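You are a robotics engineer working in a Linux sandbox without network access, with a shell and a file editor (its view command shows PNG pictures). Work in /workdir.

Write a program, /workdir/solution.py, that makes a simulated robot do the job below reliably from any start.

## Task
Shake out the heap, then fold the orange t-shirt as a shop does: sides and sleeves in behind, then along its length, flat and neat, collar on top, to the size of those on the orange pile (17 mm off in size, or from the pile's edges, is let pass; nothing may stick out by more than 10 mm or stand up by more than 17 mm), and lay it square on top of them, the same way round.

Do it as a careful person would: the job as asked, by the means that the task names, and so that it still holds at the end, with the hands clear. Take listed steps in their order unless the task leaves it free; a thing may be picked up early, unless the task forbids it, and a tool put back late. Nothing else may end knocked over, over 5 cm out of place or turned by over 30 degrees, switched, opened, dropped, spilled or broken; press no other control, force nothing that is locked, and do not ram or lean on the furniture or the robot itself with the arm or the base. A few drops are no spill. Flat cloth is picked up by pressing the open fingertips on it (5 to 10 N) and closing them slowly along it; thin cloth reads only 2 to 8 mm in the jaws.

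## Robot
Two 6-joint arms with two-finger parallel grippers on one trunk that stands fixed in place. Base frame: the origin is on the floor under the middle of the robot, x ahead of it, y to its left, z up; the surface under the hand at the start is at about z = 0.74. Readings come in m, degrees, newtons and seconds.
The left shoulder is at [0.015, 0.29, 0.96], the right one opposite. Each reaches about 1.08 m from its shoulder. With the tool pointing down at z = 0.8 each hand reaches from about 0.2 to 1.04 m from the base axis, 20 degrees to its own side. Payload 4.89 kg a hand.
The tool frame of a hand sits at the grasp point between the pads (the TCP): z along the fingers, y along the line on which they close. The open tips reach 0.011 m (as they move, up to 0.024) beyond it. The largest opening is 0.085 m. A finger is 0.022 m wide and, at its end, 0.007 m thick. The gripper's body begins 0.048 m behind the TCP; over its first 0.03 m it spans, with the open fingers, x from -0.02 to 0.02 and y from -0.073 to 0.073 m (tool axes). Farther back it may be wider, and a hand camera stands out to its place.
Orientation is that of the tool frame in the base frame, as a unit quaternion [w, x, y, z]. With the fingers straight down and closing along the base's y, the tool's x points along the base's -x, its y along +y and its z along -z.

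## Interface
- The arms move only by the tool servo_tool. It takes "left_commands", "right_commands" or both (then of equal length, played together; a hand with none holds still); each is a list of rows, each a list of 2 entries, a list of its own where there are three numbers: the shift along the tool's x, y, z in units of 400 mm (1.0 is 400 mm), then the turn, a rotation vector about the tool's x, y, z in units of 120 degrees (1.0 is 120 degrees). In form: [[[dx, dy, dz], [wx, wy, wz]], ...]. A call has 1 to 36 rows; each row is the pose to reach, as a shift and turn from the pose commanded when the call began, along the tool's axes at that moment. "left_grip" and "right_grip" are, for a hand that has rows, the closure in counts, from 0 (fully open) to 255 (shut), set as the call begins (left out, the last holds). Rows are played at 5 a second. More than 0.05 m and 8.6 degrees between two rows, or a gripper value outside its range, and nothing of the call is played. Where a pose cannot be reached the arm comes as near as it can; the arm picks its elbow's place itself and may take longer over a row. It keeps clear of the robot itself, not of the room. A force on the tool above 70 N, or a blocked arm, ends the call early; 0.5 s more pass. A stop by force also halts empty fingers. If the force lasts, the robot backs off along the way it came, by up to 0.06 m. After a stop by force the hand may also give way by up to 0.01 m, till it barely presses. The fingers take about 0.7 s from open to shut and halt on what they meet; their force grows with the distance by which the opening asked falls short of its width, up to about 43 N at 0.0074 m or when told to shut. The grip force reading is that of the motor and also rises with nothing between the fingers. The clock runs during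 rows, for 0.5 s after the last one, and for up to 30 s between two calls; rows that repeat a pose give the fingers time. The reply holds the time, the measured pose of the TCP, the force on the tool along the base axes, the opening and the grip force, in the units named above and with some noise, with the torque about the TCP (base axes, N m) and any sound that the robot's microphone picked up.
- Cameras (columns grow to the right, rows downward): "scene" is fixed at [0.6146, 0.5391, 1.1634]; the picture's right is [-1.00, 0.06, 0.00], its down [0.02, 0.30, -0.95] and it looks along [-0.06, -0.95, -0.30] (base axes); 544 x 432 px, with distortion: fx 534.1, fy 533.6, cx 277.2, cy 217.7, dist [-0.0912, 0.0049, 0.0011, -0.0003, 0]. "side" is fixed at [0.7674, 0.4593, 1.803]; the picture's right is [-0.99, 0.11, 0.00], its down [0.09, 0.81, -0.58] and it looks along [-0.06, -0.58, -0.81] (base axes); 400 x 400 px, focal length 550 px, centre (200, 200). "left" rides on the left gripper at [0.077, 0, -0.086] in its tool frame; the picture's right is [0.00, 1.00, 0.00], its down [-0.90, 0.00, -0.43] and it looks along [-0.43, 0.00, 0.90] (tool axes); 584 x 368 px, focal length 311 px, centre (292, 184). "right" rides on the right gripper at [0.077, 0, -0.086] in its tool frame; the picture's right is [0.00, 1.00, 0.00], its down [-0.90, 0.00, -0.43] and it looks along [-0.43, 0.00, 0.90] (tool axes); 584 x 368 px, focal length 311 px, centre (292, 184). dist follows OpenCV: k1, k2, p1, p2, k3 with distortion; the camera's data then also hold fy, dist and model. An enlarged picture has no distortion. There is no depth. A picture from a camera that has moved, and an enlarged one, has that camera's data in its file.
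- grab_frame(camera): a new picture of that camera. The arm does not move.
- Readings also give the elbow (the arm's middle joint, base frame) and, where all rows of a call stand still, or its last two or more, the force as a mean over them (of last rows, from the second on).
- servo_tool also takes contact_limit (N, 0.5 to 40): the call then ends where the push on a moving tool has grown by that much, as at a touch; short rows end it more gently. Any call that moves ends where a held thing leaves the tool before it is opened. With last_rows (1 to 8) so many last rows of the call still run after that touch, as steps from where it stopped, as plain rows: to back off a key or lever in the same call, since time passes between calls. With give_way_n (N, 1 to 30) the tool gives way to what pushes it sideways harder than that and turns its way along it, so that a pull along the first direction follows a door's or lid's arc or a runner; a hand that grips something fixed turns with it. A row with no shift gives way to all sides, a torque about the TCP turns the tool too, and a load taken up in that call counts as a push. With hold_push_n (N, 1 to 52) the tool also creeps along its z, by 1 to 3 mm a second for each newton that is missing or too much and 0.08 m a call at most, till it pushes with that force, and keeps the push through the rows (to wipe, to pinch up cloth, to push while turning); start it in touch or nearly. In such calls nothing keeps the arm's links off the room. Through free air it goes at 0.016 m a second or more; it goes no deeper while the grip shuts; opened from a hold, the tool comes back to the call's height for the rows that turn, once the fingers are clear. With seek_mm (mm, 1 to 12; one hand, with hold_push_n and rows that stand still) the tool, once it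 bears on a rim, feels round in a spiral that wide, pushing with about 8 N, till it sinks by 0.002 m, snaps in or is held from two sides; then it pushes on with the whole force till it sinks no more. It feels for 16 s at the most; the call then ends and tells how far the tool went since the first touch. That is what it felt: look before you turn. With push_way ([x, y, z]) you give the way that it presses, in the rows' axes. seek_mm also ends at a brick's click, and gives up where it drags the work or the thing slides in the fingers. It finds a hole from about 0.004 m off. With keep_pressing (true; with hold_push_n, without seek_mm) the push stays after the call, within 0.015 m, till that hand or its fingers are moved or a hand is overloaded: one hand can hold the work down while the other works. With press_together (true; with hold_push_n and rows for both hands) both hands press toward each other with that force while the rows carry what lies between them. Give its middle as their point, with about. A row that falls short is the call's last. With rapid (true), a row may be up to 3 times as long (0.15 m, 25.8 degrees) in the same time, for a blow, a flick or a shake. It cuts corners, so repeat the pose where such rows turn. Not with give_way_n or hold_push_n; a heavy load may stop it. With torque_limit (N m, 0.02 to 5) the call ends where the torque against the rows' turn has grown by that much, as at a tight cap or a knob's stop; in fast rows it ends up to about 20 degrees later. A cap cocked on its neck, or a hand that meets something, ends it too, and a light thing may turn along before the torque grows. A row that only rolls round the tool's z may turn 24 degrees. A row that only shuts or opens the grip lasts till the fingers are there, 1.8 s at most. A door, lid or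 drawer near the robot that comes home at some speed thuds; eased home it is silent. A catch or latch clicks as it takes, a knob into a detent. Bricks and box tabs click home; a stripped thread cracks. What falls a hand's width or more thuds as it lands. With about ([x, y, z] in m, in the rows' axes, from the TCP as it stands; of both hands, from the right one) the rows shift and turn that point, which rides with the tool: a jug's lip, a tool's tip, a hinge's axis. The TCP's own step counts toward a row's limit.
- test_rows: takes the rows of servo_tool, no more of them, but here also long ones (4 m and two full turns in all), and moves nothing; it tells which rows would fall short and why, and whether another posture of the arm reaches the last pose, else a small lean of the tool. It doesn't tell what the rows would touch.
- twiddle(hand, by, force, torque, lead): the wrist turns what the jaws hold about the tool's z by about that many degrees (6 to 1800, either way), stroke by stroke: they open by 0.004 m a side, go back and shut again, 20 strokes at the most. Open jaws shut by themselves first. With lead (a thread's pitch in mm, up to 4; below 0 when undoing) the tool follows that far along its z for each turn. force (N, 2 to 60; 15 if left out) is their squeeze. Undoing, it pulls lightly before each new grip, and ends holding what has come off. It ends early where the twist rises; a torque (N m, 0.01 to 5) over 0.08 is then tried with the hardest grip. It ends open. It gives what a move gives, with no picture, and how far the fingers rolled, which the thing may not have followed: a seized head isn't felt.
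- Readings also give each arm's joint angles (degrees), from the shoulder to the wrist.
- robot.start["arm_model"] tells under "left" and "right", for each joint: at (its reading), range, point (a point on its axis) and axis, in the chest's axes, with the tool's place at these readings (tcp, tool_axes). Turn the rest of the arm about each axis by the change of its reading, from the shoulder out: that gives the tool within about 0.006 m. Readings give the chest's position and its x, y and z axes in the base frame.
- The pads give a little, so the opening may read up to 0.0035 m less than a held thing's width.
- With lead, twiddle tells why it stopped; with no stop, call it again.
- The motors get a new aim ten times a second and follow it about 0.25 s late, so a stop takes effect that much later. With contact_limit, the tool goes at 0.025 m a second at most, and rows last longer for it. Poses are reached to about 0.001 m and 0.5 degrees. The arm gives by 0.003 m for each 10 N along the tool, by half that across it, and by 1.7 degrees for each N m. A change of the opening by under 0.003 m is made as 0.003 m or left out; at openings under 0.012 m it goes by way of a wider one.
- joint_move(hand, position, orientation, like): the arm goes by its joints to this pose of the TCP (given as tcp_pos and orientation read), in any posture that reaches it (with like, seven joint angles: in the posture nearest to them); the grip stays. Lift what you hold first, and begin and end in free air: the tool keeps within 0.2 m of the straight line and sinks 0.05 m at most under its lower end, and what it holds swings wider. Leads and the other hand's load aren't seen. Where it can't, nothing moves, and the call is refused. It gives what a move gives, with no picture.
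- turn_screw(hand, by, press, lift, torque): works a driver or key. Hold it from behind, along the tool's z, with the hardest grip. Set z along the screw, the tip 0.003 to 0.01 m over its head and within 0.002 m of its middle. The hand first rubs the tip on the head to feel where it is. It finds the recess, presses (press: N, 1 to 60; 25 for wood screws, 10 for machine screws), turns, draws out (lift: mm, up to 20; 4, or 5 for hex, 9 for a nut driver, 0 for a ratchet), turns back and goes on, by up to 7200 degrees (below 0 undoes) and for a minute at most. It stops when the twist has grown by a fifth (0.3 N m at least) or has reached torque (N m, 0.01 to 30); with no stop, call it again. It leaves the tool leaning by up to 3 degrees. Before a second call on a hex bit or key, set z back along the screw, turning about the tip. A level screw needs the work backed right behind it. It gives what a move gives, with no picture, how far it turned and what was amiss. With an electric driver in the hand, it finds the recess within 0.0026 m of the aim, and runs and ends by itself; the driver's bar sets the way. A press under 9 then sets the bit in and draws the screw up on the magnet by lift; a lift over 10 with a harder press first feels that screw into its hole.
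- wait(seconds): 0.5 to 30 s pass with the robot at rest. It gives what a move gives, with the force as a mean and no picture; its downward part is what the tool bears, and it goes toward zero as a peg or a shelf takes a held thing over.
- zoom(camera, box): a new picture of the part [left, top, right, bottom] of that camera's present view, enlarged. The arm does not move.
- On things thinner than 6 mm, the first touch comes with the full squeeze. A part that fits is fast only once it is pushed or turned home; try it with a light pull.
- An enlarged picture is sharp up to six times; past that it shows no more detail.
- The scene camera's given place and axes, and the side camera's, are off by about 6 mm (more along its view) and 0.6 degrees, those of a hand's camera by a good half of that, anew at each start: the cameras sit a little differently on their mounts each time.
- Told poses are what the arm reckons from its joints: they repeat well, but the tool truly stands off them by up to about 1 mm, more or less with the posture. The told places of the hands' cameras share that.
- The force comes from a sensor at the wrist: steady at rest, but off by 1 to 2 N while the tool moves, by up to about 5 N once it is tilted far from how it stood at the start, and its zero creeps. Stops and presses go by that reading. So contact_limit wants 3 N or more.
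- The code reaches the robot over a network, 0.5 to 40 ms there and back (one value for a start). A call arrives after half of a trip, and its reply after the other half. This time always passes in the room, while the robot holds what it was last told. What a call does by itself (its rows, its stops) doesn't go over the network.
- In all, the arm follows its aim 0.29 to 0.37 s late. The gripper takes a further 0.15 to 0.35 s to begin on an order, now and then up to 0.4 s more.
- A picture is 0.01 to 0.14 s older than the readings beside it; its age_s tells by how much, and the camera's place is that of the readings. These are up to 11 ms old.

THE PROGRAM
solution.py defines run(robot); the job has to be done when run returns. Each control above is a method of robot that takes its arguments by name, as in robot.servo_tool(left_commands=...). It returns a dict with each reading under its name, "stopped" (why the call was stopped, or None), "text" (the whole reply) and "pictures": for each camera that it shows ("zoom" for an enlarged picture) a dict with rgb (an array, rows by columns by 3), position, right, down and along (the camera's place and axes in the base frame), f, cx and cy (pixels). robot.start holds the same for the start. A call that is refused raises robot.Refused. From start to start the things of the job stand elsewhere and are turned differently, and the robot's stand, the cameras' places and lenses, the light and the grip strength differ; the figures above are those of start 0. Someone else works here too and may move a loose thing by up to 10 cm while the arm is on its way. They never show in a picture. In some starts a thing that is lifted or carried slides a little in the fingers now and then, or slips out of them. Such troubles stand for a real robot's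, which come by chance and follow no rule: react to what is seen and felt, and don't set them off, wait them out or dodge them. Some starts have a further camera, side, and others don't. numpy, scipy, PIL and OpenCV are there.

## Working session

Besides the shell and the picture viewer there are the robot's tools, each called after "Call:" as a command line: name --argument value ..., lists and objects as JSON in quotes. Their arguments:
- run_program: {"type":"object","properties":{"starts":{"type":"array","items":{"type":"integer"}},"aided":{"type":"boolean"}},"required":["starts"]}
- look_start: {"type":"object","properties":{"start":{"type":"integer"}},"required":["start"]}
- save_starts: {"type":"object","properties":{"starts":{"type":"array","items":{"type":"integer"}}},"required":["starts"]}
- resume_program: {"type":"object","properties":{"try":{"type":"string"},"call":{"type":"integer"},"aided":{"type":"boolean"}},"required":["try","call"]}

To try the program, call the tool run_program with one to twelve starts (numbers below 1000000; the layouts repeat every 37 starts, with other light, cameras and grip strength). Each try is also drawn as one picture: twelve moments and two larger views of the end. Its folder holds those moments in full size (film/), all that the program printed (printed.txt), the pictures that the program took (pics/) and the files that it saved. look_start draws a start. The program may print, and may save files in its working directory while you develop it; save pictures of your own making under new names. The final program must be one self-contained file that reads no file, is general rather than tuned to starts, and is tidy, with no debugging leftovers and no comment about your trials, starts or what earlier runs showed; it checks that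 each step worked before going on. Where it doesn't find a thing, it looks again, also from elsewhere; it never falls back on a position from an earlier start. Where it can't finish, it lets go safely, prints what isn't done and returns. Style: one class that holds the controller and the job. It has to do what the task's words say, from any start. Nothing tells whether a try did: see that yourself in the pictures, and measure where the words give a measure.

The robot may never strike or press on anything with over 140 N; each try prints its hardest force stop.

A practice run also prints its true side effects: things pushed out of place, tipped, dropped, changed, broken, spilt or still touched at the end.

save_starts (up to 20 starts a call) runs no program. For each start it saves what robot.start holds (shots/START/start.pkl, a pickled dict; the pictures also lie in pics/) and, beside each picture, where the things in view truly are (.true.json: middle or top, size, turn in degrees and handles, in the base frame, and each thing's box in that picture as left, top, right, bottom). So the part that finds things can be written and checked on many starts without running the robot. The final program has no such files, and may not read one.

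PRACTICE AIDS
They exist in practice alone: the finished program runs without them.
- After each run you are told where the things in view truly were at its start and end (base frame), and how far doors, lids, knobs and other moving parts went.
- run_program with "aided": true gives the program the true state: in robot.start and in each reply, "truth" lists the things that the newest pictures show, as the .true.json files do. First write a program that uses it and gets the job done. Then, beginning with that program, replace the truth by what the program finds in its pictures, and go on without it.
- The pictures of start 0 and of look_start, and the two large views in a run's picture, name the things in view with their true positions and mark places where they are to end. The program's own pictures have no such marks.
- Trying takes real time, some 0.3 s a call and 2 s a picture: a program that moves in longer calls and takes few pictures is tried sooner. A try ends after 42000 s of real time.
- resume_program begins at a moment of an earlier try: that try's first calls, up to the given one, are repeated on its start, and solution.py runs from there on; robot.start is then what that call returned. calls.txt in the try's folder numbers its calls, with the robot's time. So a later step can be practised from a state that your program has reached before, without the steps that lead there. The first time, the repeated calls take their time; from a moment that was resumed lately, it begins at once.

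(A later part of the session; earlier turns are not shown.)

```bash
cd /workdir; sed -n 420,760p src/main_015.py
```

```text
                                           for mask in (white, emblem))
            outline = self.evenly(outline if area > 0 else outline[::-1])
            found.append({'outline': outline, 'area': abs(area), 'middle': self.middle(outline), 'height': height,
                          'print': white_places, 'print area': abs(area) * white.sum() / filled.sum(),
                          'emblem': emblem_places.mean(0), 'emblem area': abs(area) * emblem.sum() / filled.sum()})
        return found

    @staticmethod
    def evenly(ring):
        ring = np.vstack([ring, ring[:1]])
        way = np.r_[0, np.cumsum(np.linalg.norm(np.diff(ring, axis=0), axis=1))]
        for _ in range(2):
            ticks = np.arange(0, way[-1], SPACING / 4)
            ring = np.stack([np.interp(ticks, way, column) for column in ring.T], 1)
            ring = gaussian_filter1d(ring, 2, axis=0, mode='wrap')
            way = np.r_[0, np.cumsum(np.linalg.norm(np.diff(ring, axis=0), axis=1))]
        return ring[::4]

    def seen_whole(self, picture, thing):
        """Whether a thing keeps clear of the picture's borders and of the open fingers."""
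        column, row = np.abs(self.pixels(picture, thing['outline'], thing['height']) - [292, 0]).T
        return not np.any((column > 289) | (row < 3) | (row > 365) | ((row > 222) & (column > 103)))

    def viewpoint(self, hand, place, height, yaw=0.0, lean=12.0):
        """The pose that puts the hand's camera over a place, looking nearly straight down."""
        pose = np.array([0.0, 0.0, 0.0, yaw, *(lean * self.heading(yaw))])
        for _ in range(2):
            tcp, axes = self.frame(pose)
            pose[:3] += np.array([*place, TABLE + height]) - tcp - axes @ CAMERA
            pose = self.leaned(hand, pose)
        return pose

    def view(self, hand, place, height, shift=(0.0, 0.0), **posture):
        """A picture from over a place, or from beside that with the camera turned the same way."""
        pose, other = self.viewpoint(hand, place, height, **posture) + [*shift, 0, 0, 0, 0], HANDS[hand == 'left']
        self.travel({hand: self.leaned(hand, pose), other: self.aside(other)}, FULL_OPENING)
        return self.picture(hand)

    def close_up(self, hand, picture, points, height):
        """An enlarged picture of the part of the present view that holds the points."""
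        pixels = self.pixels(picture, points, height)
        size = picture['rgb'].shape[1::-1]
        box = np.r_[np.clip(pixels.min(0) - 10, 0, np.subtract(size, 40)), np.clip(pixels.max(0) + 10, 40, size)]
        return self.picture(hand, [int(value) for value in box])

    def look(self, hand, place, height, level, wanted):
        """A sharp view of the wanted thing nearest to a place, from over it. None if there is none."""
        for last in (False, False, True):
            picture = self.view(hand, place - [0.17 * (height - level), 0], height)
            found = [thing for thing in self.things(picture, level) if wanted(thing)]
            if not found:
                return None
            thing = min(found, key=lambda thing: np.linalg.norm(thing['middle'] - place))
            centre = (thing['outline'].min(0) + thing['outline'].max(0)) / 2
            if last or (self.seen_whole(picture, thing) and np.linalg.norm(centre - place) < 0.06):
                picture = self.close_up(hand, picture, thing['outline'], level)
                return min(self.things(picture, level) or [thing],
                           key=lambda sharp: np.linalg.norm(sharp['middle'] - thing['middle']))
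            if not self.seen_whole(picture, thing):
                height = min(height + 0.05, 0.63)
            place = centre

    def calibrate(self, hand, place, height, level):
        """Find the camera's error from how the scene shifts when the camera is turned on the spot."""
        points, step, views = self.grid(place, 0.09, 0.001), 0.001, []
        for yaw in (100.0, 0.0):
            picture = self.view(hand, place, height, yaw=yaw, lean=16.0)
            picture = self.close_up(hand, picture, points.reshape(-1, 2), level)
            patch = self.sample(picture, self.brightness(picture), points, level)
            patch = np.nan_to_num(patch, nan=np.nanmean(patch))
            views.append((gaussian_filter(patch, 1.2) - gaussian_filter(patch, 6), self.measured_frame(hand)[1]))
        match = cv2.matchTemplate(views[0][0], views[1][0][25:-25, 25:-25], cv2.TM_CCOEFF_NORMED)
        shift = (np.array(np.unravel_index(match.argmax(), match.shape)) - 25) * step
        self.camera_turn[hand] = np.zeros(3)
        if match.max() > 0.4 and np.abs(shift).max() < 0.023:
            effect = (height - level) * np.array([[0, -1, 0], [1, 0, 0]]) @ (views[0][1] - views[1][1])
            level_axes = views[1][1][:2].T
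            self.camera_turn[hand] = level_axes @ np.linalg.solve(effect @ level_axes, -shift)

    def heights(self, hand, place, level, half):
        """Points round a place and the height of the surface at each, from three views."""
        points, pictures = self.grid(place, half, 0.0015), []
        for shift in ((-0.09, 0.0), (-0.05, 0.09), (0.0, 0.0)):
            picture = self.view(hand, place, level + 0.36, shift, lean=16.0)
            pictures.append(self.close_up(hand, picture, points.reshape(-1, 2), level))
        levels = np.arange(max(-0.004, level - 0.05), level + 0.05, 0.001)
        layers, scores = [self.brightness(picture) for picture in pictures], []
        for height in levels:
            details = []
            for picture, layer in zip(pictures, layers):
                patch = np.nan_to_num(self.sample(picture, layer, points, height), nan=layer.mean())
                detail = gaussian_filter(patch, 0.5) - gaussian_filter(patch, 2)
                details.append(detail / np.sqrt(gaussian_filter(detail ** 2, 2) + 1e-5))
            scores.append(gaussian_filter(sum(a * b for a, b in itertools.combinations(details, 2)), 2.5))
        return points, median_filter(levels[np.argmax(scores, 0)], 7)

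    def still_there(self, hand, place, thing):
        """Whether the cloth round a place under the hand lies as it did when it was looked at."""
        picture, points = self.picture(hand), self.grid(place, 0.024, 0.004)
        seen = self.sample(picture, self.orange(picture), points, thing['height']) > 0
        depth = self.depths(thing, points)
        if len(thing['print']):
            seen |= (cdist(points.reshape(-1, 2), thing['print']).min(1) < 0.008).reshape(seen.shape) & (depth > 0)
        return np.mean(((depth > 0.008) & ~seen) | ((depth < -0.012) & seen)) < 0.2

    def find_wall(self, picture, limit):
        """The y of the side wall: the faint straight line at its foot, to the right of the limit."""
        xs, ys = np.arange(0.36, 0.68, 0.004), np.arange(limit - 0.36, limit + 0.04, 0.002)
        points = np.stack(np.meshgrid(xs, ys, indexing='ij'), -1)
        patch = self.sample(picture, self.brightness(picture), points, 0.0)
        patch[self.sample(picture, self.orange(picture), points, 0.0) > -0.1] = np.nan
        groove = gaussian_filter1d(patch, 6, axis=1, truncate=2) - gaussian_filter1d(patch, 1.5, axis=1)
        depth = np.percentile(np.nan_to_num(groove), 35, axis=0) * (ys < limit)
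        return ys[depth.argmax()] + 0.008 if depth.max() > 0.006 else limit - 0.01

    # ------------------------------------------------------------------ reading outlines

    def box(self, thing, toward):
        """The thing's rectangle, squared to its long sides, with its way nearest to toward."""
        outline = thing['outline']
        centre, _, turn = cv2.minAreaRect(outline.astype(np.float32))
        way = max((self.heading(turn + 90 * quarter) for quarter in range(4)), key=lambda way: way @ toward)
        along, aside = (outline - centre) @ way, (outline - centre) @ self.across(way)
        inner = np.abs(along) < along.max() - 0.035
        sides = [self.line_through(outline[inner & (aside * side > 0)]) for side in (1, -1)]
        way = self.unit(sum(direction * np.sign(direction @ way) for _, direction in sides))
        axes = np.array([way, self.across(way)])
        low, high = (outline @ axes.T).min(0), (outline @ axes.T).max(0)
        jut = max(((outline[inner] - point) @ self.across(direction) * side * np.sign(direction @ way)).max()
                  for side, (point, direction) in zip((1, -1), sides))
        return {**thing, 'centre': (low + high) / 2 @ axes, 'way': way, 'length': high[0] - low[0],
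                'width': high[1] - low[1], 'body width': (sides[0][0] - sides[1][0]) @ axes[1], 'jut': jut}

    @staticmethod
    def looks_folded(thing):
        size = sorted(cv2.minAreaRect(thing['outline'].astype(np.float32))[1])
        return 0.14 < size[0] and size[1] < 0.3 and thing['area'] > 0.83 * size[0] * size[1]

    def is_shirt(self, thing):
        """Whether a thing is, or holds, the loose shirt and is not just the pile."""
        return not (self.looks_folded(thing) and thing['area'] < 1.35 * self.pile['area']
                    and np.linalg.norm(thing['middle'] - self.pile['middle']) < 0.15)

    def own(self, box, points):
        """Points in a box's own axes: from its centre along its way and to the left."""
        return (points - box['centre']) @ np.array([box['way'], self.across(box['way'])]).T

    def off_pile(self, points):
        """How far points lie outside the pile's rectangle."""
        return (np.abs(self.own(self.pile, points)) - [self.pile['length'] / 2, self.pile['width'] / 2]).max(-1)

    def corners(self, outline):
        """The outline's corners, each with the direction into the cloth and its sharpness in degrees."""
        back, ahead = np.roll(outline, 8, 0) - outline, np.roll(outline, -8, 0) - outline
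        turn = np.array([self.angle(leaving, -coming) for coming, leaving in zip(back, ahead)])
        peaks = np.flatnonzero((turn == maximum_filter1d(turn, 17, mode='wrap')) & (turn > 30))
        return [(outline[i], self.unit(self.unit(back[i]) + self.unit(ahead[i])), turn[i]) for i in peaks]

    def find_hem(self, outline):
        """The hem with the sides that rise square from it, and the way up the shirt; or None."""
        count, side = len(outline), 85
        first, span = np.meshgrid(np.arange(count), np.arange(135, 200, 2), indexing='ij')
        start, end = outline[first], outline[(first + span) % count]
        width = np.linalg.norm(end - start, axis=2) + 1e-9
        rise = (end - start)[..., ::-1] * [-1, 1] / width[..., None] * side * SPACING
        misfit = (np.linalg.norm(outline[(first - side) % count] - start - rise, axis=2)
                  + np.linalg.norm(outline[(first + span + side) % count] - end - rise, axis=2)
                  + np.abs(width - SHIRT_WIDTH) + 0.5 * (span * SPACING - width))
        best = np.unravel_index(misfit.argmin(), misfit.shape)
        if misfit[best] > 0.12:
            return None
        first, last = first[best], first[best] + span[best]
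        hem, *sides = (self.line_through(outline[np.arange(*stretch) % count]) for stretch in (
            (first + 10, last - 10), (first - side, first - 12), (last + 12, last + side)))
        ends = [self.crossing(hem, side) for side in sides]
        up = self.across(self.unit(ends[1] - ends[0]))
        return {'ends': ends, 'middle': (ends[0] + ends[1]) / 2, 'up': up, 'misfit': misfit[best]}

    def neck(self, outline, hem):
        """The place between the collar's two points."""
        aside, rise = (outline - hem['middle']) @ self.across(hem['up']), (outline - hem['middle']) @ hem['up']
        middle = np.mean([np.percentile(aside[np.abs(rise - 0.2) < 0.02], share) for share in (20, 80)])
        return np.mean([outline[np.argmax(rise * ((aside - middle) * side > 0.025))] for side in (1, -1)], 0)

    # ------------------------------------------------------------------ finding the things

    def survey(self):
        """Find the pile, the wall beside it and the loose shirt."""
        for place in ((0.46, -0.3), (0.6, -0.3), (0.36, -0.33), (0.5, -0.1), (0.5, 0.1)):
            picture = self.view('right', np.array(place), 0.61, lean=16.0)
            for thing in self.things(picture, 0.02):
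                if self.looks_folded(thing) and thing['print area'] > 1e-3 and self.pile is None:
                    self.pile = thing
                    self.wall = self.find_wall(picture, thing['outline'][:, 1].min())
                elif thing['area'] < 0.2 and not self.seen_near(thing, self.pile and self.pile['middle']):
                    self.shirt_place = thing['middle']
            if self.pile and self.seen_near(self.pile, self.shirt_place):
                self.shirt_place = None
            if self.pile and self.shirt_place is not None:
                break
        else:
            raise RuntimeError('the pile or the loose shirt is not to be seen')
        self.calibrate('right', self.pile['middle'], 0.42, 0.03)
        self.pile['top'] = float(np.median(self.heights('right', self.pile['middle'], 0.045, 0.05)[1]))
        self.measure_pile()

    def measure_pile(self):
        """Find where the pile's top shirt lies and which way its collar points."""
        top = self.pile['top']
        for height in (top + 0.36, 0.6):
            pile = self.look('right', self.pile['middle'], height, top - 0.008,
                             lambda thing: self.looks_folded(thing) or not self.seen_near(thing, self.shirt_place))
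            if pile and self.looks_folded(pile):
                break
        else:
            raise RuntimeError('the pile is not to be seen')
        _, size, turn = cv2.minAreaRect(pile['outline'].astype(np.float32))
        box = self.box(pile, self.heading(turn + 90 * (size[1] > size[0])))
        collar = box['way'] * np.sign((box['centre'] - pile['print'].mean(0)) @ box['way'])
        self.pile = {**self.box(pile, collar), 'top': top}
        self.work = np.array([WORK_X, np.clip(pile['outline'][:, 1].max() + 0.28, 0.04, 0.25)])

    @staticmethod
    def seen_near(thing, place):
        return place is not None and np.linalg.norm(thing['middle'] - place) < 0.1

    def look_at_shirt(self, height=0.58, level=0.004):
        """Look at the loose shirt where it was left, or else wherever it has got to, be that the pile."""
        def wanted(thing):
            return self.is_shirt(thing) and side * thing['middle'][1] > -0.15

        for place in (self.shirt_place, self.work, np.array([0.68, -0.2]), self.pile['middle']):
            hand, side = ('left', 1) if place[1] > -0.02 else ('right', -1)
            shirt = self.look(hand, place, height, level, wanted)
            if shirt and self.camera_turn[hand] is None:
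                self.calibrate(hand, shirt['middle'], 0.5, level)
                shirt = self.look(hand, place, height, level, wanted)
            if shirt:
                self.shirt_place = (shirt['outline'].min(0) + shirt['outline'].max(0)) / 2
                return shirt
            height = 0.58
        return self.look_at_stack()

    def look_at_stack(self):
        """The pile with what lies on it, seen as one thing."""
        stack = self.look('right', self.pile['middle'], self.pile['top'] + 0.38, self.pile['top'] + 0.018,
                          lambda thing: True)
        if stack is None:
            raise RuntimeError('the pile is not to be seen')
        return self.box(stack, self.pile['way'])

    # ------------------------------------------------------------------ opening the shirt

    def abreast(self, pinches, stations, half=None):
        """Two tracks from the pinches through stations of (middle, height, way that the pair faces)."""
        gap = pinches[0][:2] - pinches[1][:2]
        facing = -self.across(self.unit(gap))
        tracks = [[pinch] for pinch in pinches]
        for track, side in zip(tracks, (1, -1)):
            for middle, height, way, *spread in stations:
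                place = middle + side * self.across(way) * (spread[0] if spread else np.linalg.norm(gap) / 2)
                track.append(np.array([*place, height, track[0][3] + self.angle(way, facing), *track[0][4:]]))
        return tracks

    def shake(self):
        """Jerk the hanging shirt down and up twice."""
        rows = [self.here(up=by) for by in (-0.07, -0.07, 0.0, 0.0, -0.07, -0.07, 0.0, 0.0, 0.0)]
        return self.play(rows, rapid=True) and len(self.holding()) == 2

    def put_down(self):
        """After a mishap, trail whatever is still held over the free place and let go of it."""
        if self.holding():
            here = self.here()
            way = [{hand: self.leaned(hand, [*(self.work + [along, side]), height, here[hand][3], 0, 0])
                    for hand, side in zip(HANDS, (0.15, -0.15))} for along, height in ((0.14, 0.36), (-0.17, 0.015))]
            for waypoint in [self.raised(here, 0.08)] + way:
                self.move(waypoint) or self.move(waypoint)
            self.shirt_place = self.work
        self.let_go()

    def fetch(self, shirt, choice):
        """Lift the shirt away from the pile by a free end or its highest part, and trail it down."""
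        ends = sorted((corner for corner in self.corners(shirt['outline']) if self.off_pile(corner[0]) > 0.04),
                      key=lambda corner: -self.off_pile(corner[0]))
        if ends and choice % 3 < 2:
            corner, inward, _ = ends[choice % len(ends)]
            pinch = self.end_pinch('left' if corner[1] > 0 else 'right', corner, inward)
        else:
            points, surface = self.heights('right', shirt['middle'], self.pile['top'] + 0.01, 0.12)
            inner = self.depths(shirt, points) > 0.025
            points, surface = points[inner], median_filter(surface, 15)[inner]
            place = points[surface.argmax()]
            if self.off_pile(place) < 0 and surface.max() < self.pile['top'] + 0.012:
                raise RuntimeError('the loose shirt is not to be seen')
            pinch = self.pose(place, surface.max() - 0.01)
        hand, other = HANDS if pinch[1] > 0 else HANDS[::-1]
        pinch[3] = (pinch[3] + 90) % 180 - 90
        self.travel({other: self.aside(other)})
        if self.pinch({hand: self.leaned(hand, pinch, self.heading(pinch[3]))}, 0.045, shirt):
            stations = ((shirt['middle'], 0.5), (self.work + [0.15, 0], 0.5), (self.work + [0.15, 0], 0.3),
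                        (self.work - [0.15, 0], 0.02))
            self.carry(*({hand: self.leaned(hand, [*place, height, pinch[3], 0, 0])} for place, height in stations))
            self.shirt_place = self.work
            self.let_go([hand])

    @staticmethod
    def shows_front(shirt):
        return shirt['print area'] > 3.5e-3 and shirt['area'] > 0.07

    def straight_between(self, outline, first, second):
        """Whether the outline runs straight from one of its corners to another."""
        start, end = sorted(cdist([first, second], outline).argmin(1))
        stretch = min(outline[start:end], np.vstack([outline[end:], outline[:start]]), key=len)
        return np.abs((stretch - first) @ self.across(self.unit(second - first))).mean() < 0.012

    def promise(self, shirt, pair):
        """How well the shirt is likely to fall open when it hangs from a pair of its corners."""
        (first, _, first_turn), (second, _, second_turn) = pair
        span = np.linalg.norm(first - second)
        score = min(span, 0.5) + 2e-4 * (min(first_turn, 85) + min(second_turn, 85))
        if self.shows_front(shirt):             # the emblem lies between the cuffs
            return score - 3 * max(0.0, np.linalg.norm((first + second) / 2 - shirt['emblem']) - 0.06)
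        held = [any(np.linalg.norm(corner - place) < 0.06 for place in self.last_held) for corner in (first, second)]
        if all(held):
            return score - 0.3
        hung_lowest = max(first[0], second[0]) > shirt['outline'][:, 0].max() - 0.03
        like_hem = any(held) and hung_lowest and span > 0.2 and self.straight_between(shirt['outline'], first, second)
        return score + 0.35 * like_hem

    def shake_out(self, shirt, choice):
        """Take the shirt by two corners, stretch and shake it, and trail it down toward the robot."""
        ahead = np.array([1.0, 0.0])
        pairs = sorted(itertools.combinations(self.corners(shirt['outline']), 2),
                       key=lambda pair: -self.promise(shirt, pair))
        for pair in pairs[choice:choice + 4]:
            pair = sorted(pair, key=lambda corner: -corner[0][1])
            pinches = [self.end_pinch(hand, corner, inward) for hand, (corner, inward, _) in zip(HANDS, pair)]
            middle, gap = (pinches[0][:2] + pinches[1][:2]) / 2, pinches[0][:2] - pinches[1][:2]
            start, wide = max(np.linalg.norm(gap) / 2, 0.12), max(np.linalg.norm(gap) / 2, 0.215)
            way, room = self.plan(*self.abreast(pinches, [
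                (middle + 0.15 * (self.work - middle), 0.15, -self.across(self.unit(gap)), start),
```

```bash
cd /workdir; sed -n 760,1075p src/main_015.py
```

```text
                (middle + 0.15 * (self.work - middle), 0.15, -self.across(self.unit(gap)), start),
                (self.work + 0.12 * ahead, 0.42, ahead, start), (self.work + 0.12 * ahead, 0.42, ahead, wide),
                (self.work + 0.2 * ahead, 0.35, ahead, wide), (self.work - 0.19 * ahead, 0.015, ahead, wide)]))
            if room > 0.005:
                break
        else:
            self.fetch(shirt, choice)
            return False
        if not self.pinch(way[0], 0.045, shirt, hover=0.15):
            return False
        if self.carry(*way[1:3]):
            self.move(way[3], contact_limit=5)
            slack = {hand: (pose - way[3][hand]) * [0, 1, 0, 0, 0, 0] for hand, pose in self.here().items()}
            if (len(self.holding()) == 2 and self.shake()
                    and self.carry(*({hand: poses[hand] + slack[hand] for hand in HANDS} for poses in way[4:]))):
                self.shaken, self.shirt_place = True, self.work - 0.03 * ahead
                self.last_held = [pose[:2] for pose in self.here().values()]
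                self.let_go()
                return True
        self.put_down()
        return False

    def end_pinch(self, hand, corner, inward):
        """A pinch of a corner, across it unless the hand has to lean too far for that."""
        options = []
        for turn in (0, 30, -30, 60, -60, 90):
            pose = self.pose(corner + 0.019 * inward, 0.003, self.heading(self.angle(inward) + turn))
            leaned = self.leaned(hand, pose, self.heading(pose[3]))
            room = self.arm(hand, leaned)[0]
            options.append((min(room['reach'], room['wall'] - 0.018) < 0.01,
                            np.linalg.norm(leaned[4:]) + 0.25 * abs(turn), turn, pose))
        return min(options)[-1]

    @staticmethod
    def face_up(shirt, hem):
        """Whether the shirt's body shows its front: the print's letters lie below its emblem."""
        if shirt['print area'] < 2e-4:
            return False
        lowest = np.percentile((shirt['print'] - hem['middle']) @ hem['up'], 2)
        return 0.12 < lowest < min(0.26, (shirt['emblem'] - hem['middle']) @ hem['up'] - 0.05)

    def hang_by_hem(self, shirt, hem):
        """Lift the shirt by its hem's ends and trail it down on its front, if it can be collar nearest."""
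        up, along = hem['up'], self.unit(hem['ends'][1] - hem['ends'][0])
        front = up if self.face_up(shirt, hem) else -up
        pinches = [self.pose(self.rim(shirt['outline'], end + 0.017 * up, -inward) + 0.012 * inward, 0.003, inward)
                   for end, inward in zip(hem['ends'], (along, -along))]
        pinches.sort(key=lambda pinch: -pinch[:2] @ self.across(front))
        for turn in (0, 90, -90):
            way = self.heading(turn)
            if abs(self.angle(way, front)) > 125:
                continue
            poses, room = self.plan(*self.abreast(pinches, [
                (hem['middle'] + 0.05 * up, 0.14, front), (self.work - 0.14 * way, 0.47, way),
                (self.work - 0.25 * way, 0.465, way), (self.work + 0.2 * way, 0.012, way)]))
            if room > 0.005:
                break
        else:
            return False
        if self.pinch(poses[0], 0.042, shirt):
            if self.carry(*poses[1:3]) and self.shake() and self.carry(*poses[3:]):
                self.shirt_place, self.last_held = self.work, []
                self.let_go()
            else:
                self.put_down()
        return True

    def lies_flat(self, shirt, hem):
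        """Whether the shirt lies wide open on its front at the free place, its collar toward the robot."""
        neck = self.neck(shirt['outline'], hem)
        return (hem['misfit'] < 0.06 and shirt['print area'] < 1e-4
                and abs(np.linalg.norm(neck - hem['middle']) - SHIRT_LENGTH) < 0.02
                and abs(self.angle(-hem['up'])) < 15 and abs(self.angle(neck - hem['middle'], hem['up'])) < 7
                and np.linalg.norm((neck + hem['middle']) / 2 - self.work) < 0.07)

    def open_out(self):
        """Shake the shirt out and lay it flat on its front. Gives its view and its hem."""
        misses = hangs = 0
        while self.state['time_s'] < PATIENCE:
            shirt = self.look_at_shirt(0.58 if self.shaken else 0.48)
            hem = self.find_hem(shirt['outline']) if self.shaken else None
            if hem and hem['misfit'] > 0.08 and self.shows_front(shirt):
                hem = None
            if self.off_pile(shirt['outline']).min() < 0.005 and self.off_pile(shirt['middle']) < 0.08:
                self.fetch(shirt, misses)
                misses += 1
            elif hem and self.lies_flat(shirt, hem):
                return shirt, hem
            elif hem and hangs < 5 and self.hang_by_hem(shirt, hem):
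                hangs += 1
            else:
                misses, hangs = 0 if self.shake_out(shirt, misses // 2 % 4) else misses + 1, 0
        raise RuntimeError('the shirt does not come to lie flat')

    # ------------------------------------------------------------------ folding

    def fold(self, shirt, tracks, opening):
        """Pinch and turn over a part of the shirt. None if it is not picked up, False if it is lost."""
        way, room = self.plan(*tracks)
        if room < 0.005:
            return False
        if not self.pinch(way[0], opening, shirt):
            return None
        done = self.carry(*way[1:], rest=1)
        self.let_go()
        return done

    def fold_side(self, shirt, crease, up, out, bite):
        """Fold a side and its sleeve in over the line that runs up the shirt from crease."""
        outline = shirt['outline']
        rise, reach = (outline - crease) @ up, (outline - crease) @ out
        hem = self.rim(outline, crease + up * (rise[reach > 0.02].min() + 0.027), out)
        sleeve = outline[np.argmax((reach + 0.25 * rise) * (rise > 0.2))]
        tracks = []
        for place, arch, drop in ((hem - bite * out, 0.025, 0.012), (sleeve - bite * out, 0.055, 0.018)):
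            way = 2 * ((place - crease) @ out - 0.0075)
            tracks.append([self.pose(place - share * way * out,
                                     np.interp(share, (0, 0.3, 0.65, 1), (0.003, arch, arch, drop)),
                                     out, -20 * min(1.0, share / 0.7) * out) for share in np.linspace(0, 1, 13)])
        return self.fold(shirt, tracks, 0.042)

    def side_edge(self, shirt, crease, up, out):
        """The line of a folded side, as its start and its way up; None unless it is straight and in place."""
        rise, reach = ((shirt['outline'] - crease) @ way for way in (up, out))
        side = (rise > 0.03) & (rise < SHIRT_LENGTH - 0.06) & (reach > -0.07)
        if side.sum() < 140:
            return None
        point, direction = self.line_through(shirt['outline'][side & (rise > 0.09)])
        direction *= np.sign(direction @ up)
        stray = (shirt['outline'][side] - point) @ self.across(direction) * (self.across(up) @ out)
        start = point + direction * ((crease - point) @ direction)
        if (stray.max() < 0.012 and stray.min() > -0.03
                and abs((start - crease) @ out) < 0.025 and abs(self.angle(direction, up)) < 6):
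            return start, direction

    def fold_sides(self, shirt, hem):
        """Fold both sides in to the pile's width. Gives the strip, or None if it went wrong."""
        width = self.pile['body width'] - SPREAD
        up = self.unit(self.neck(shirt['outline'], hem) - hem['middle'])
        out = -self.across(up)
        crease = hem['middle'] + out * width / 2
        for _ in range(2):
            for bite in (0.012, 0.015, 0.018):
                folded = self.fold_side(shirt, crease, up, out, bite)
                before, shirt = shirt, self.look_at_shirt()
                if folded is not None:
                    break
                crease = crease + shirt['middle'] - before['middle']
            edge = folded and self.side_edge(shirt, crease, up, out)
            if not edge:
                return None
            up, out = edge[1], -self.across(edge[1]) * np.sign(self.across(edge[1]) @ out)
            crease = edge[0] + out * width
        strip = self.box(shirt, up)
        return strip if abs(strip['body width'] - width) < 0.015 else None

    def fold_in_half(self, strip):
        """Turn the collar half over onto the hem half. False if it went wrong."""
        for bite in (0.018, 0.022, 0.026):
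            up, tracks = strip['way'], []
            crease = strip['centre'] + up * (strip['length'] / 2 - self.pile['length'] - 0.009)
            for side in (1, -1):
                line = crease + side * self.across(up) * (strip['body width'] / 2 - 0.016)
                radius = (self.rim(strip['outline'], line, up) - line) @ up - bite - 0.011
                tracks.append([self.pose(line + up * (0.011 + radius * np.cos(turn)),
                                         0.003 + 0.004 * turn + 0.75 * radius * np.sin(turn), up, -3 * turn * up)
                               for turn in np.linspace(0, np.pi, 19)])
            folded = self.fold(strip, tracks, 0.046)
            if folded is not None:
                self.shirt_place = crease - up * self.pile['length'] / 2
                return folded
            strip = self.box(self.look_at_shirt(), up)
        return False

    def look_at_bundle(self):
        """The folded shirt on the table; None unless it lies print up and has about the pile's size."""
        shirt = self.look_at_shirt(0.42, 0.015)
        if not (self.looks_folded(shirt) and shirt['print area'] > 1e-3 and self.off_pile(shirt['middle']) > 0.1):
            return None
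        bundle = self.box(shirt, np.array([1.0, 0.0]))
        aside = self.across(bundle['way']) * (bundle['body width'] / 2 - 0.018)
        bundle.update(base=0.0, fold=[self.rim(bundle['outline'], bundle['centre'] + side * aside, -bundle['way'])
                                      for side in (1, -1)])
        if (-0.02 < bundle['length'] - self.pile['length'] < 0.024
                and -0.035 < bundle['width'] - self.pile['width'] < 0.012
                and bundle['jut'] < STICK_OUT + 0.002 and self.own(bundle, bundle['print'].mean(0))[0] < 0):
            return bundle

    # ------------------------------------------------------------------ onto the pile

    def bundle_way(self, bundle, centre, collar, base):
        """The hands' way with the bundle's fold; the right hand's alone where the left cannot follow."""
        way, clear = bundle['way'], self.pile['top'] + 0.26
        middle, end = np.mean(bundle['fold'], 0) + 0.008 * way, centre - collar * (self.pile['length'] / 2 - 0.025)
        stations = [(middle, bundle['base'] + 0.008, way), (middle + 0.05 * way, bundle['base'] + 0.1, way),
                    (middle + 0.1 * way, clear, way), (end + 0.222 * collar, clear, collar)]
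        stations += [(end + along * collar, base + height, collar)
                     for along, height in ((0.13, 0.145), (0.03, 0.05), (0.0, 0.034))]
        pinches = [self.pose(place + 0.008 * way, bundle['base'] + 0.008, way, tilt * self.across(way))
                   for place, tilt in zip(bundle['fold'], (24, 14))]
        poses, room = self.plan(*self.abreast(pinches, stations[1:]))
        if room < 0:
            poses = [{'right': self.leaned('right', self.pose(*station))} for station in stations]
            if min(min(self.arm('right', pose['right'])[0].values()) for pose in poses) < 0:
                raise RuntimeError('the pile is out of reach')
        return poses

    def move_bundle(self, bundle, centre, collar, base):
        """Hang the bundle from its fold and trail it down round a centre, its collar end first."""
        poses = self.bundle_way(bundle, centre, collar, base)
        if not self.pinch(poses[0], 0.05, bundle):
            return False
        if not (self.carry(*poses[1:4], speed=0.035, rest=3) and self.carry(*poses[4:], speed=0.025, rest=1)):
            self.put_down()
            return False
        self.move(self.here(poses[0], up=-0.02), contact_limit=3)
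        self.let_go(poses[0])
        return True

    def laid_fold(self, stack, bundle):
        """Where the middle of the fold lies in the pile's axes, going by the emblem; None if that is hidden."""
        if 0.7 < stack['emblem area'] / bundle['emblem area'] < 1.45:
            return (self.own(self.pile, stack['emblem']) - self.own(bundle, bundle['emblem'])
                    + self.own(bundle, np.mean(bundle['fold'], 0)))

    def lies_square(self, stack, bundle):
        """Whether the shirt covers the pile and keeps to its size and its edges."""
        fold, pile = self.laid_fold(stack, bundle), self.pile
        return (fold is not None and np.abs(fold + [pile['length'] / 2, 0]).max() < OFF_SIZE
                and self.off_pile(stack['outline']).max() < OFF_SIZE and stack['jut'] < STICK_OUT
                and all(stack[size] - pile[size] < OFF_SIZE + 0.003 for size in ('length', 'width')))

    def pat_flat(self):
        """Press down what stands up from the shirt on the pile. False if something still does."""
        pile = self.pile
        for pats in (4, 2, 0):
            points, surface = self.heights('right', pile['centre'], pile['top'] + 0.02, 0.12)
            own, rise = self.own(pile, points), median_filter(surface, 11) - pile['top']
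            inner = (np.abs(own) < [0.098, 0.06]).all(-1)
            own, rise = own[inner], rise[inner]
            usual, highest = np.percentile(rise, (50, 99))
            if highest < 0.037:
                break
            for _ in range(pats):
                along, aside = spot = np.clip(own[rise.argmax()], [-0.08, -0.04], [0.07, 0.04])
                self.pat(pile['centre'] + along * pile['way'] + aside * self.across(pile['way']), highest)
                rise = np.where(np.linalg.norm(own - spot, axis=1) < 0.045, 0.0, rise)
        return 0.008 < usual and highest < min(usual + STAND_UP, 0.048)

    def pat(self, place, rise):
        """Press the shut fingers lightly on a place of the laid shirt."""
        over = self.leaned('right', self.pose(place, self.pile['top'] + rise + 0.02))
        self.travel({'right': over}, 0.0)
        self.move({'right': over - [0, 0, rise + 0.015, 0, 0, 0]}, speed=0.005, contact_limit=3)
        self.move({'right': over}, speed=0.02)

    def take_back(self, stack, bundle):
        """Lift the shirt off the pile by its fold, if that can be told, and lay it on the free place."""
        fold, way = self.laid_fold(stack, bundle), self.pile['way']
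        self.shirt_place = self.work + [0.08, 0.0]
        if fold is not None:
            half = bundle['body width'] / 2 - 0.018
            ends = [self.pile['centre'] + fold[0] * way + (fold[1] + side * half) * self.across(way) for side in (1, -1)]
            self.move_bundle({**stack, 'way': way, 'fold': ends, 'base': self.pile['top'] + 0.008},
                             self.shirt_place, np.array([1.0, 0.0]), 0.0)

    def put_on_pile(self, bundle):
        """Lay the bundle square and flat on the pile. One that does not come to lie so is taken off again."""
        self.measure_pile()
        if not self.move_bundle(bundle, self.pile['centre'], self.pile['way'], self.pile['top']):
            return False
        stack = self.look_at_stack()
        if self.lies_square(stack, bundle):
            flat, stack = self.pat_flat(), self.look_at_stack()
            if flat and self.lies_square(stack, bundle):
                return True
        if self.state['time_s'] > PATIENCE / 2:
            raise RuntimeError('the shirt lies on the pile, but not square and flat')
        self.take_back(stack, bundle)
        return False

    # ------------------------------------------------------------------ the job

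    def job(self):
        """Fold the shirt and lay it on the pile; a step that fails is done again from as far back as needed."""
        self.survey()
        while self.state['time_s'] < PATIENCE:
            strip = self.fold_sides(*self.open_out())
            for _ in range(3 if strip and self.fold_in_half(strip) else 0):
                bundle = self.look_at_bundle()
                if bundle is None:
                    break
                if self.put_on_pile(bundle):
                    return
        raise RuntimeError('the shirt is not folded and laid on the pile')

    def clear_hands(self):
        if self.holding():
            self.put_down()
        self.travel({hand: self.aside(hand) for hand in HANDS}, FULL_OPENING)

    def run(self):
        for step in (self.job, self.clear_hands):
            try:
                step()
            except (RuntimeError, self.robot.Refused) as trouble:
                print(f'Not done: {trouble}.')


def run(robot):
    ShirtFolder(robot).run()
```

```bash
cd /workdir; diff src/main_015.py src/main.py; cat src/devtail.py src/x5.py; ls runs | tail -30
```

```text
25a26
> EMBLEM_DROP = 0.128                             # from the collar's points down to the emblem
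28a30
> DRAG = 0.028                                    # by how much pinching the hem and turning it draws the strip along
915a918,923
>     def waist(self, strip, along):
>         """The strip's middle and its width at a distance up from its centre."""
>         near = strip['outline'][np.abs(self.own(strip, strip['outline'])[:, 0] - along) < 0.015]
>         left, right = (near[self.own(strip, near)[:, 1] * side > 0].mean(0) for side in (1, -1))
>         return (left + right) / 2, np.linalg.norm(left - right)
> 
917c925
<         """Turn the collar half over onto the hem half. False if it went wrong."""
---
>         """Turn the hem half over onto the collar half. False if it went wrong."""
919,920c927,929
<             up, tracks = strip['way'], []
<             crease = strip['centre'] + up * (strip['length'] / 2 - self.pile['length'] - 0.009)
---
>             (hem, width), (chest, _) = (self.waist(strip, side * (strip['length'] / 2 - 0.05)) for side in (-1, 1))
>             down, tracks = self.unit(hem - chest), []
>             crease = chest + down * (self.pile['length'] - 0.05 + DRAG)
922,925c931,934
<                 line = crease + side * self.across(up) * (strip['body width'] / 2 - 0.016)
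<                 radius = (self.rim(strip['outline'], line, up) - line) @ up - bite - 0.011
<                 tracks.append([self.pose(line + up * (0.011 + radius * np.cos(turn)),
<                                          0.003 + 0.004 * turn + 0.75 * radius * np.sin(turn), up, -3 * turn * up)
---
>                 line = crease + side * self.across(down) * (width / 2 - 0.016)
>                 radius = (self.rim(strip['outline'], line, down) - line) @ down - bite
>                 tracks.append([self.pose(line + down * radius * np.cos(turn),
>                                          0.003 + 0.004 * turn + 0.75 * radius * np.sin(turn), down, -3 * turn * down)
929c938
<                 self.shirt_place = crease - up * self.pile['length'] / 2
---
>                 self.shirt_place = crease - down * self.pile['length'] / 2
931c940
<             strip = self.box(self.look_at_shirt(), up)
---
>             strip = self.box(self.look_at_shirt(), -down)
935c944
<         """The folded shirt on the table; None unless it lies print up and has about the pile's size."""
---
>         """The folded shirt on the table; None unless it lies on its front and has about the pile's size."""
937c946
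<         if not (self.looks_folded(shirt) and shirt['print area'] > 1e-3 and self.off_pile(shirt['middle']) > 0.1):
---
>         if not (self.looks_folded(shirt) and shirt['print area'] < 2e-3 and self.off_pile(shirt['middle']) > 0.1):
939c948
<         bundle = self.box(shirt, np.array([1.0, 0.0]))
---
>         bundle = self.box(shirt, np.array([-1.0, 0.0]))
944,945c953
<                 and -0.035 < bundle['width'] - self.pile['width'] < 0.012
<                 and bundle['jut'] < STICK_OUT + 0.002 and self.own(bundle, bundle['print'].mean(0))[0] < 0):
---
>                 and -0.035 < bundle['width'] - self.pile['width'] < 0.012 and bundle['jut'] < STICK_OUT + 0.002):
952a961
>         before, after = np.sign(way[0]) * way, -np.sign(way[0]) * collar
954,959c963,968
<         stations = [(middle, bundle['base'] + 0.008, way), (middle + 0.05 * way, bundle['base'] + 0.1, way),
<                     (middle + 0.1 * way, clear, way), (end + 0.222 * collar, clear, collar)]
<         stations += [(end + along * collar, base + height, collar)
<                      for along, height in ((0.13, 0.145), (0.03, 0.05), (0.0, 0.034))]
<         pinches = [self.pose(place + 0.008 * way, bundle['base'] + 0.008, way, tilt * self.across(way))
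<                    for place, tilt in zip(bundle['fold'], (24, 14))]
---
>         stations = [(middle + along * way, height, before) for along, height in (
>             (0.0, bundle['base'] + 0.008), (0.05, bundle['base'] + 0.1), (0.1, clear))]
>         stations += [(end + along * collar, height, after) for along, height in (
>             (0.222, clear), (0.13, base + 0.145), (0.03, base + 0.05), (0.0, base + 0.034))]
>         pinches = [self.pose(place + 0.008 * way, bundle['base'] + 0.008, before, tilt * self.across(before))
>                    for place, tilt in zip(sorted(bundle['fold'], key=lambda place: -place[1]), (24, 14))]
968c977
<         """Hang the bundle from its fold and trail it down round a centre, its collar end first."""
---
>         """Hang the bundle from its fold and trail it down round a centre, the other side up."""
981,983c990,992
<         if 0.7 < stack['emblem area'] / bundle['emblem area'] < 1.45:
<             return (self.own(self.pile, stack['emblem']) - self.own(bundle, bundle['emblem'])
<                     + self.own(bundle, np.mean(bundle['fold'], 0)))
---
>         if 0.65 < stack['emblem area'] / self.pile['emblem area'] < 1.3:
>             (along, aside), (_, usual) = (self.own(self.pile, thing['emblem']) for thing in (stack, self.pile))
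>             return np.array([along + EMBLEM_DROP - bundle['length'], aside - usual])
1019c1028
<         self.shirt_place = self.work + [0.08, 0.0]
---
>         self.shirt_place = self.work - [0.08, 0.0]
1024c1033
<                              self.shirt_place, np.array([1.0, 0.0]), 0.0)
---
>                              self.shirt_place, np.array([-1.0, 0.0]), 0.0)


# ======================================================================== development harness
import os, re, sys, time, pickle, inspect, traceback
_LOG = open('log.txt', 'a')
def log(*a): print(*a, file=_LOG, flush=True)
START = int((re.search(r'start(\d+)', os.getcwd()) or [0, -1])[1])
def brief(v):
    if isinstance(v, dict): return {k: brief(x) for k, x in v.items() if k not in ('outline', 'print', 'rgb')}
    if isinstance(v, (list, tuple)): return [brief(x) for x in v] if len(v) < 5 else '...'
    if isinstance(v, np.ndarray): return v.round(4).tolist() if v.size < 10 else '...'
    return round(float(v), 4) if isinstance(v, (float, np.floating)) else v
class Spy:
    def __init__(s, robot): s.r = robot; s.n = 0; s.k = 0; s.t0 = time.time(); s.start = robot.start; s.Refused = robot.Refused; s.truth = None
    def where(s): return '>'.join(f.function for f in inspect.stack(0)[2:12][::-1] if f.function not in ('play', 'move', 'wrapped', 'run', 'job', 'picture', '<genexpr>', '<module>', '_run_code', '_run_module_code', 'run_path', '_run_module_as_main'))[-60:]
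    def servo_tool(s, **a):
        r = s.r.servo_tool(**a); s.k += 1
        log('#%d [%s] t=%.1f real=%.0f' % (s.k, s.where(), r['time_s'], time.time() - s.t0), *['%s %s o%.4f F%s' % (h[0], np.round(r[h + '_tcp_pos'], 3).tolist(), r[h + '_opening'], r[h + '_ft_force']) for h in HANDS], 'STOP ' + r['stopped'] if r['stopped'] else '')
        return r
    def seen(s, r):
        s.k += 1
        if r.get('truth'): s.truth = r['truth']
        return r
    def grab_frame(s, **a): return s.seen(s.r.grab_frame(**a))
    def zoom(s, **a): return s.seen(s.r.zoom(**a))
    def wait(s, **a): return s.seen(s.r.wait(**a))
class Dev(ShirtFolder):
    def __init__(s, robot): super().__init__(Spy(robot)); s.n = 0; s.last_pic = None
    def save(s, name, **data):
        s.n += 1; f = '%02d_%s' % (s.n, name)
        pickle.dump(dict(data, truth=s.robot.truth, call=s.robot.k, pile=s.pile, work=s.work, wall=s.wall, turn=dict(s.camera_turn)), open(f + '.pkl', 'wb'))
        T = [t for t in s.robot.truth or [] if t['name'] == 'orange t-shirt']
        log('saved', f, 'call', s.robot.k, [(t['own_corners'], t['neck'], t['lies_open'], t['top_z']) for t in T])
    def picture(s, hand, box=None):
        s.last_pic = super().picture(hand, box); return s.last_pic
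    def look(s, *a):
        t = super().look(*a); s.save('look_' + inspect.stack(0)[2].function.replace('wrapped', inspect.stack(0)[3].function).replace('_', ''), pic=s.last_pic, thing=t); return t
    def find_wall(s, picture, limit):
        s.save('wall', pic=picture, limit=limit); return super().find_wall(picture, limit)
    def still_there(s, hand, place, thing):
        ok = super().still_there(hand, place, thing); s.save('hover', pic=s.last_pic, place=place, thing=thing, ok=ok)
        if not ok: log('NOT THERE', hand, place)
        return ok
    def heights(s, *a):
        r = super().heights(*a); s.save('heights', pic=s.last_pic, result=r); return r
    def snap(s, cam):
        try: p = s.robot.grab_frame(camera=cam)['pictures'][cam]
        except Exception: return
        s.n += 1; cv2.imwrite('%02d_%s.png' % (s.n, cam), p['rgb'][:, :, ::-1]); s.save('snap')
def _trace(name):
    f = getattr(Dev, name)
    def wrapped(s, *a, **k):
        r = f(s, *a, **k); log('=', name, brief(r[1]) if name == 'plan' else brief(r)); return r
    setattr(Dev, name, wrapped)
for _n in ('plan', 'find_wall', 'find_hem', 'lies_flat', 'side_edge', 'box', 'pinch', 'fold', 'look_at_bundle', 'move_bundle', 'fold_sides', 'lies_square', 'pat_flat', 'shake_out', 'fetch', 'hang_by_hem'):
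    if hasattr(Dev, _n): _trace(_n)
PATIENCE = 380
class X(Dev):
    opened = 0
    def open_out(s):
        s.opened += 1
        if s.opened > 1: raise RuntimeError('DEV: second pass')
        return super().open_out()
    def carry(s, *w, **k):
        if k.get('speed') == 0.025: s.snap('scene')
        return super().carry(*w, **k)
def run(robot):
    s = X(robot); s.run(); log('pile', brief(s.pile), brief(s.camera_turn)); s.snap('scene')
013_start40
013_start41
013_start45
013_start53
013_start67
013_start69
014_start104
014_start50
014_start51
014_start77
014_start82
014_start90
015_start15
015_start17
015_start18
015_start19
015_start20
015_start21
015_start22
015_start23
015_start24
015_start25
015_start27
015_start28
016_start33
016_start34
016_start35
016_start36
016_start54
016_start55
```

```bash
cd /workdir; cat dev/ends4.py; PYTHONPATH=dev python3 dev/ends4.py '015_*'; cp /tmp/a.png /tmp/a015.png; ls runs/015_start15
```

```text
import sys; sys.path.insert(0,'/workdir/dev')
from off import *
from fin import prof
import os
ims=[]
for r in sorted(sum((glob.glob('/workdir/runs/'+g) for g in sys.argv[1].split(',')),[])):
    fs=sorted(glob.glob(r+'/*look_putonpile.pkl'),key=lambda f:int(os.path.basename(f).split('_')[0]))
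    if not fs: continue
    f=fs[-1]; d=load(f); P=d['pile']; T=sorted(tr(d,'folded orange t-shirt'),key=lambda t:-t['centre'][2])
    c,w=(np.array(T[0]['centre'][:2]),S.heading(T[0]['yaw']+90)) if T else (P['centre'],P['way'])
    t=d['thing']; e,lo,hi=prof(t['outline'],c,w,[-.09,-.04,0,.04,.07]); b=S.box(t,w)
    print(os.path.basename(r),'w',np.diff(e).ravel().round().astype(int),'| %.0f %.0f  %.0f %.0f'%(lo,hi,e.min(),e.max()),'box %.0f %.0f turn %.1f jut %.0f'%(b['length']*1e3,b['width']*1e3,S.angle(b['way'],w),b['jut']*1e3),'top',[round((q['top_z']-.782)*1e3) for q in tr(d)])
    A=np.array([w,S.across(w)]); k=0.00066; W=S.grid((0,0),0.145,k)@A+c; n=len(W)//2
    im=cv2.remap(np.ascontiguousarray(d['pic']['rgb'][:,:,::-1]),(S.pixels(d['pic'],W,t['height'])-0.5).astype(np.float32),None,cv2.INTER_LINEAR)
    cv2.rectangle(im,(n-int(.092/k),n-int(.111/k)),(n+int(.092/k),n+int(.111/k)),(255,255,255),1); cv2.putText(im,os.path.basename(r),(4,14),0,0.5,(0,255,0)); ims.append(im)
sheet(ims,4)
01_wall.pkl
02_heights.pkl
03_look_survey.pkl
04_look_openout.pkl
05_hover.pkl
06_hover.pkl
07_look_openout.pkl
08_look_openout.pkl
09_hover.pkl
10_hover.pkl
11_look_openout.pkl
12_hover.pkl
13_hover.pkl
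14_look_foldsides.pkl
15_hover.pkl
16_hover.pkl
17_look_foldsides.pkl
18_hover.pkl
19_hover.pkl
20_look_lookatbundle.pkl
21_look_putonpile.pkl
22_hover.pkl
23_hover.pkl
24_look_putonpile.pkl
25_heights.pkl
26_heights.pkl
27_heights.pkl
28_look_putonpile.pkl
29_scene.png
30_snap.pkl
calls.txt
film
film.png
log.txt
pics
printed.txt
solution.pyTraceback (most recent call last):
  File "/workdir/dev/ends4.py", line 2, in <module>
    from off import *
  File "/workdir/dev/off.py", line 2, in <module>
    import sys, pickle, glob, json, numpy as np, cv2, importlib.util
ModuleNotFoundError: No module named 'cv2'
```

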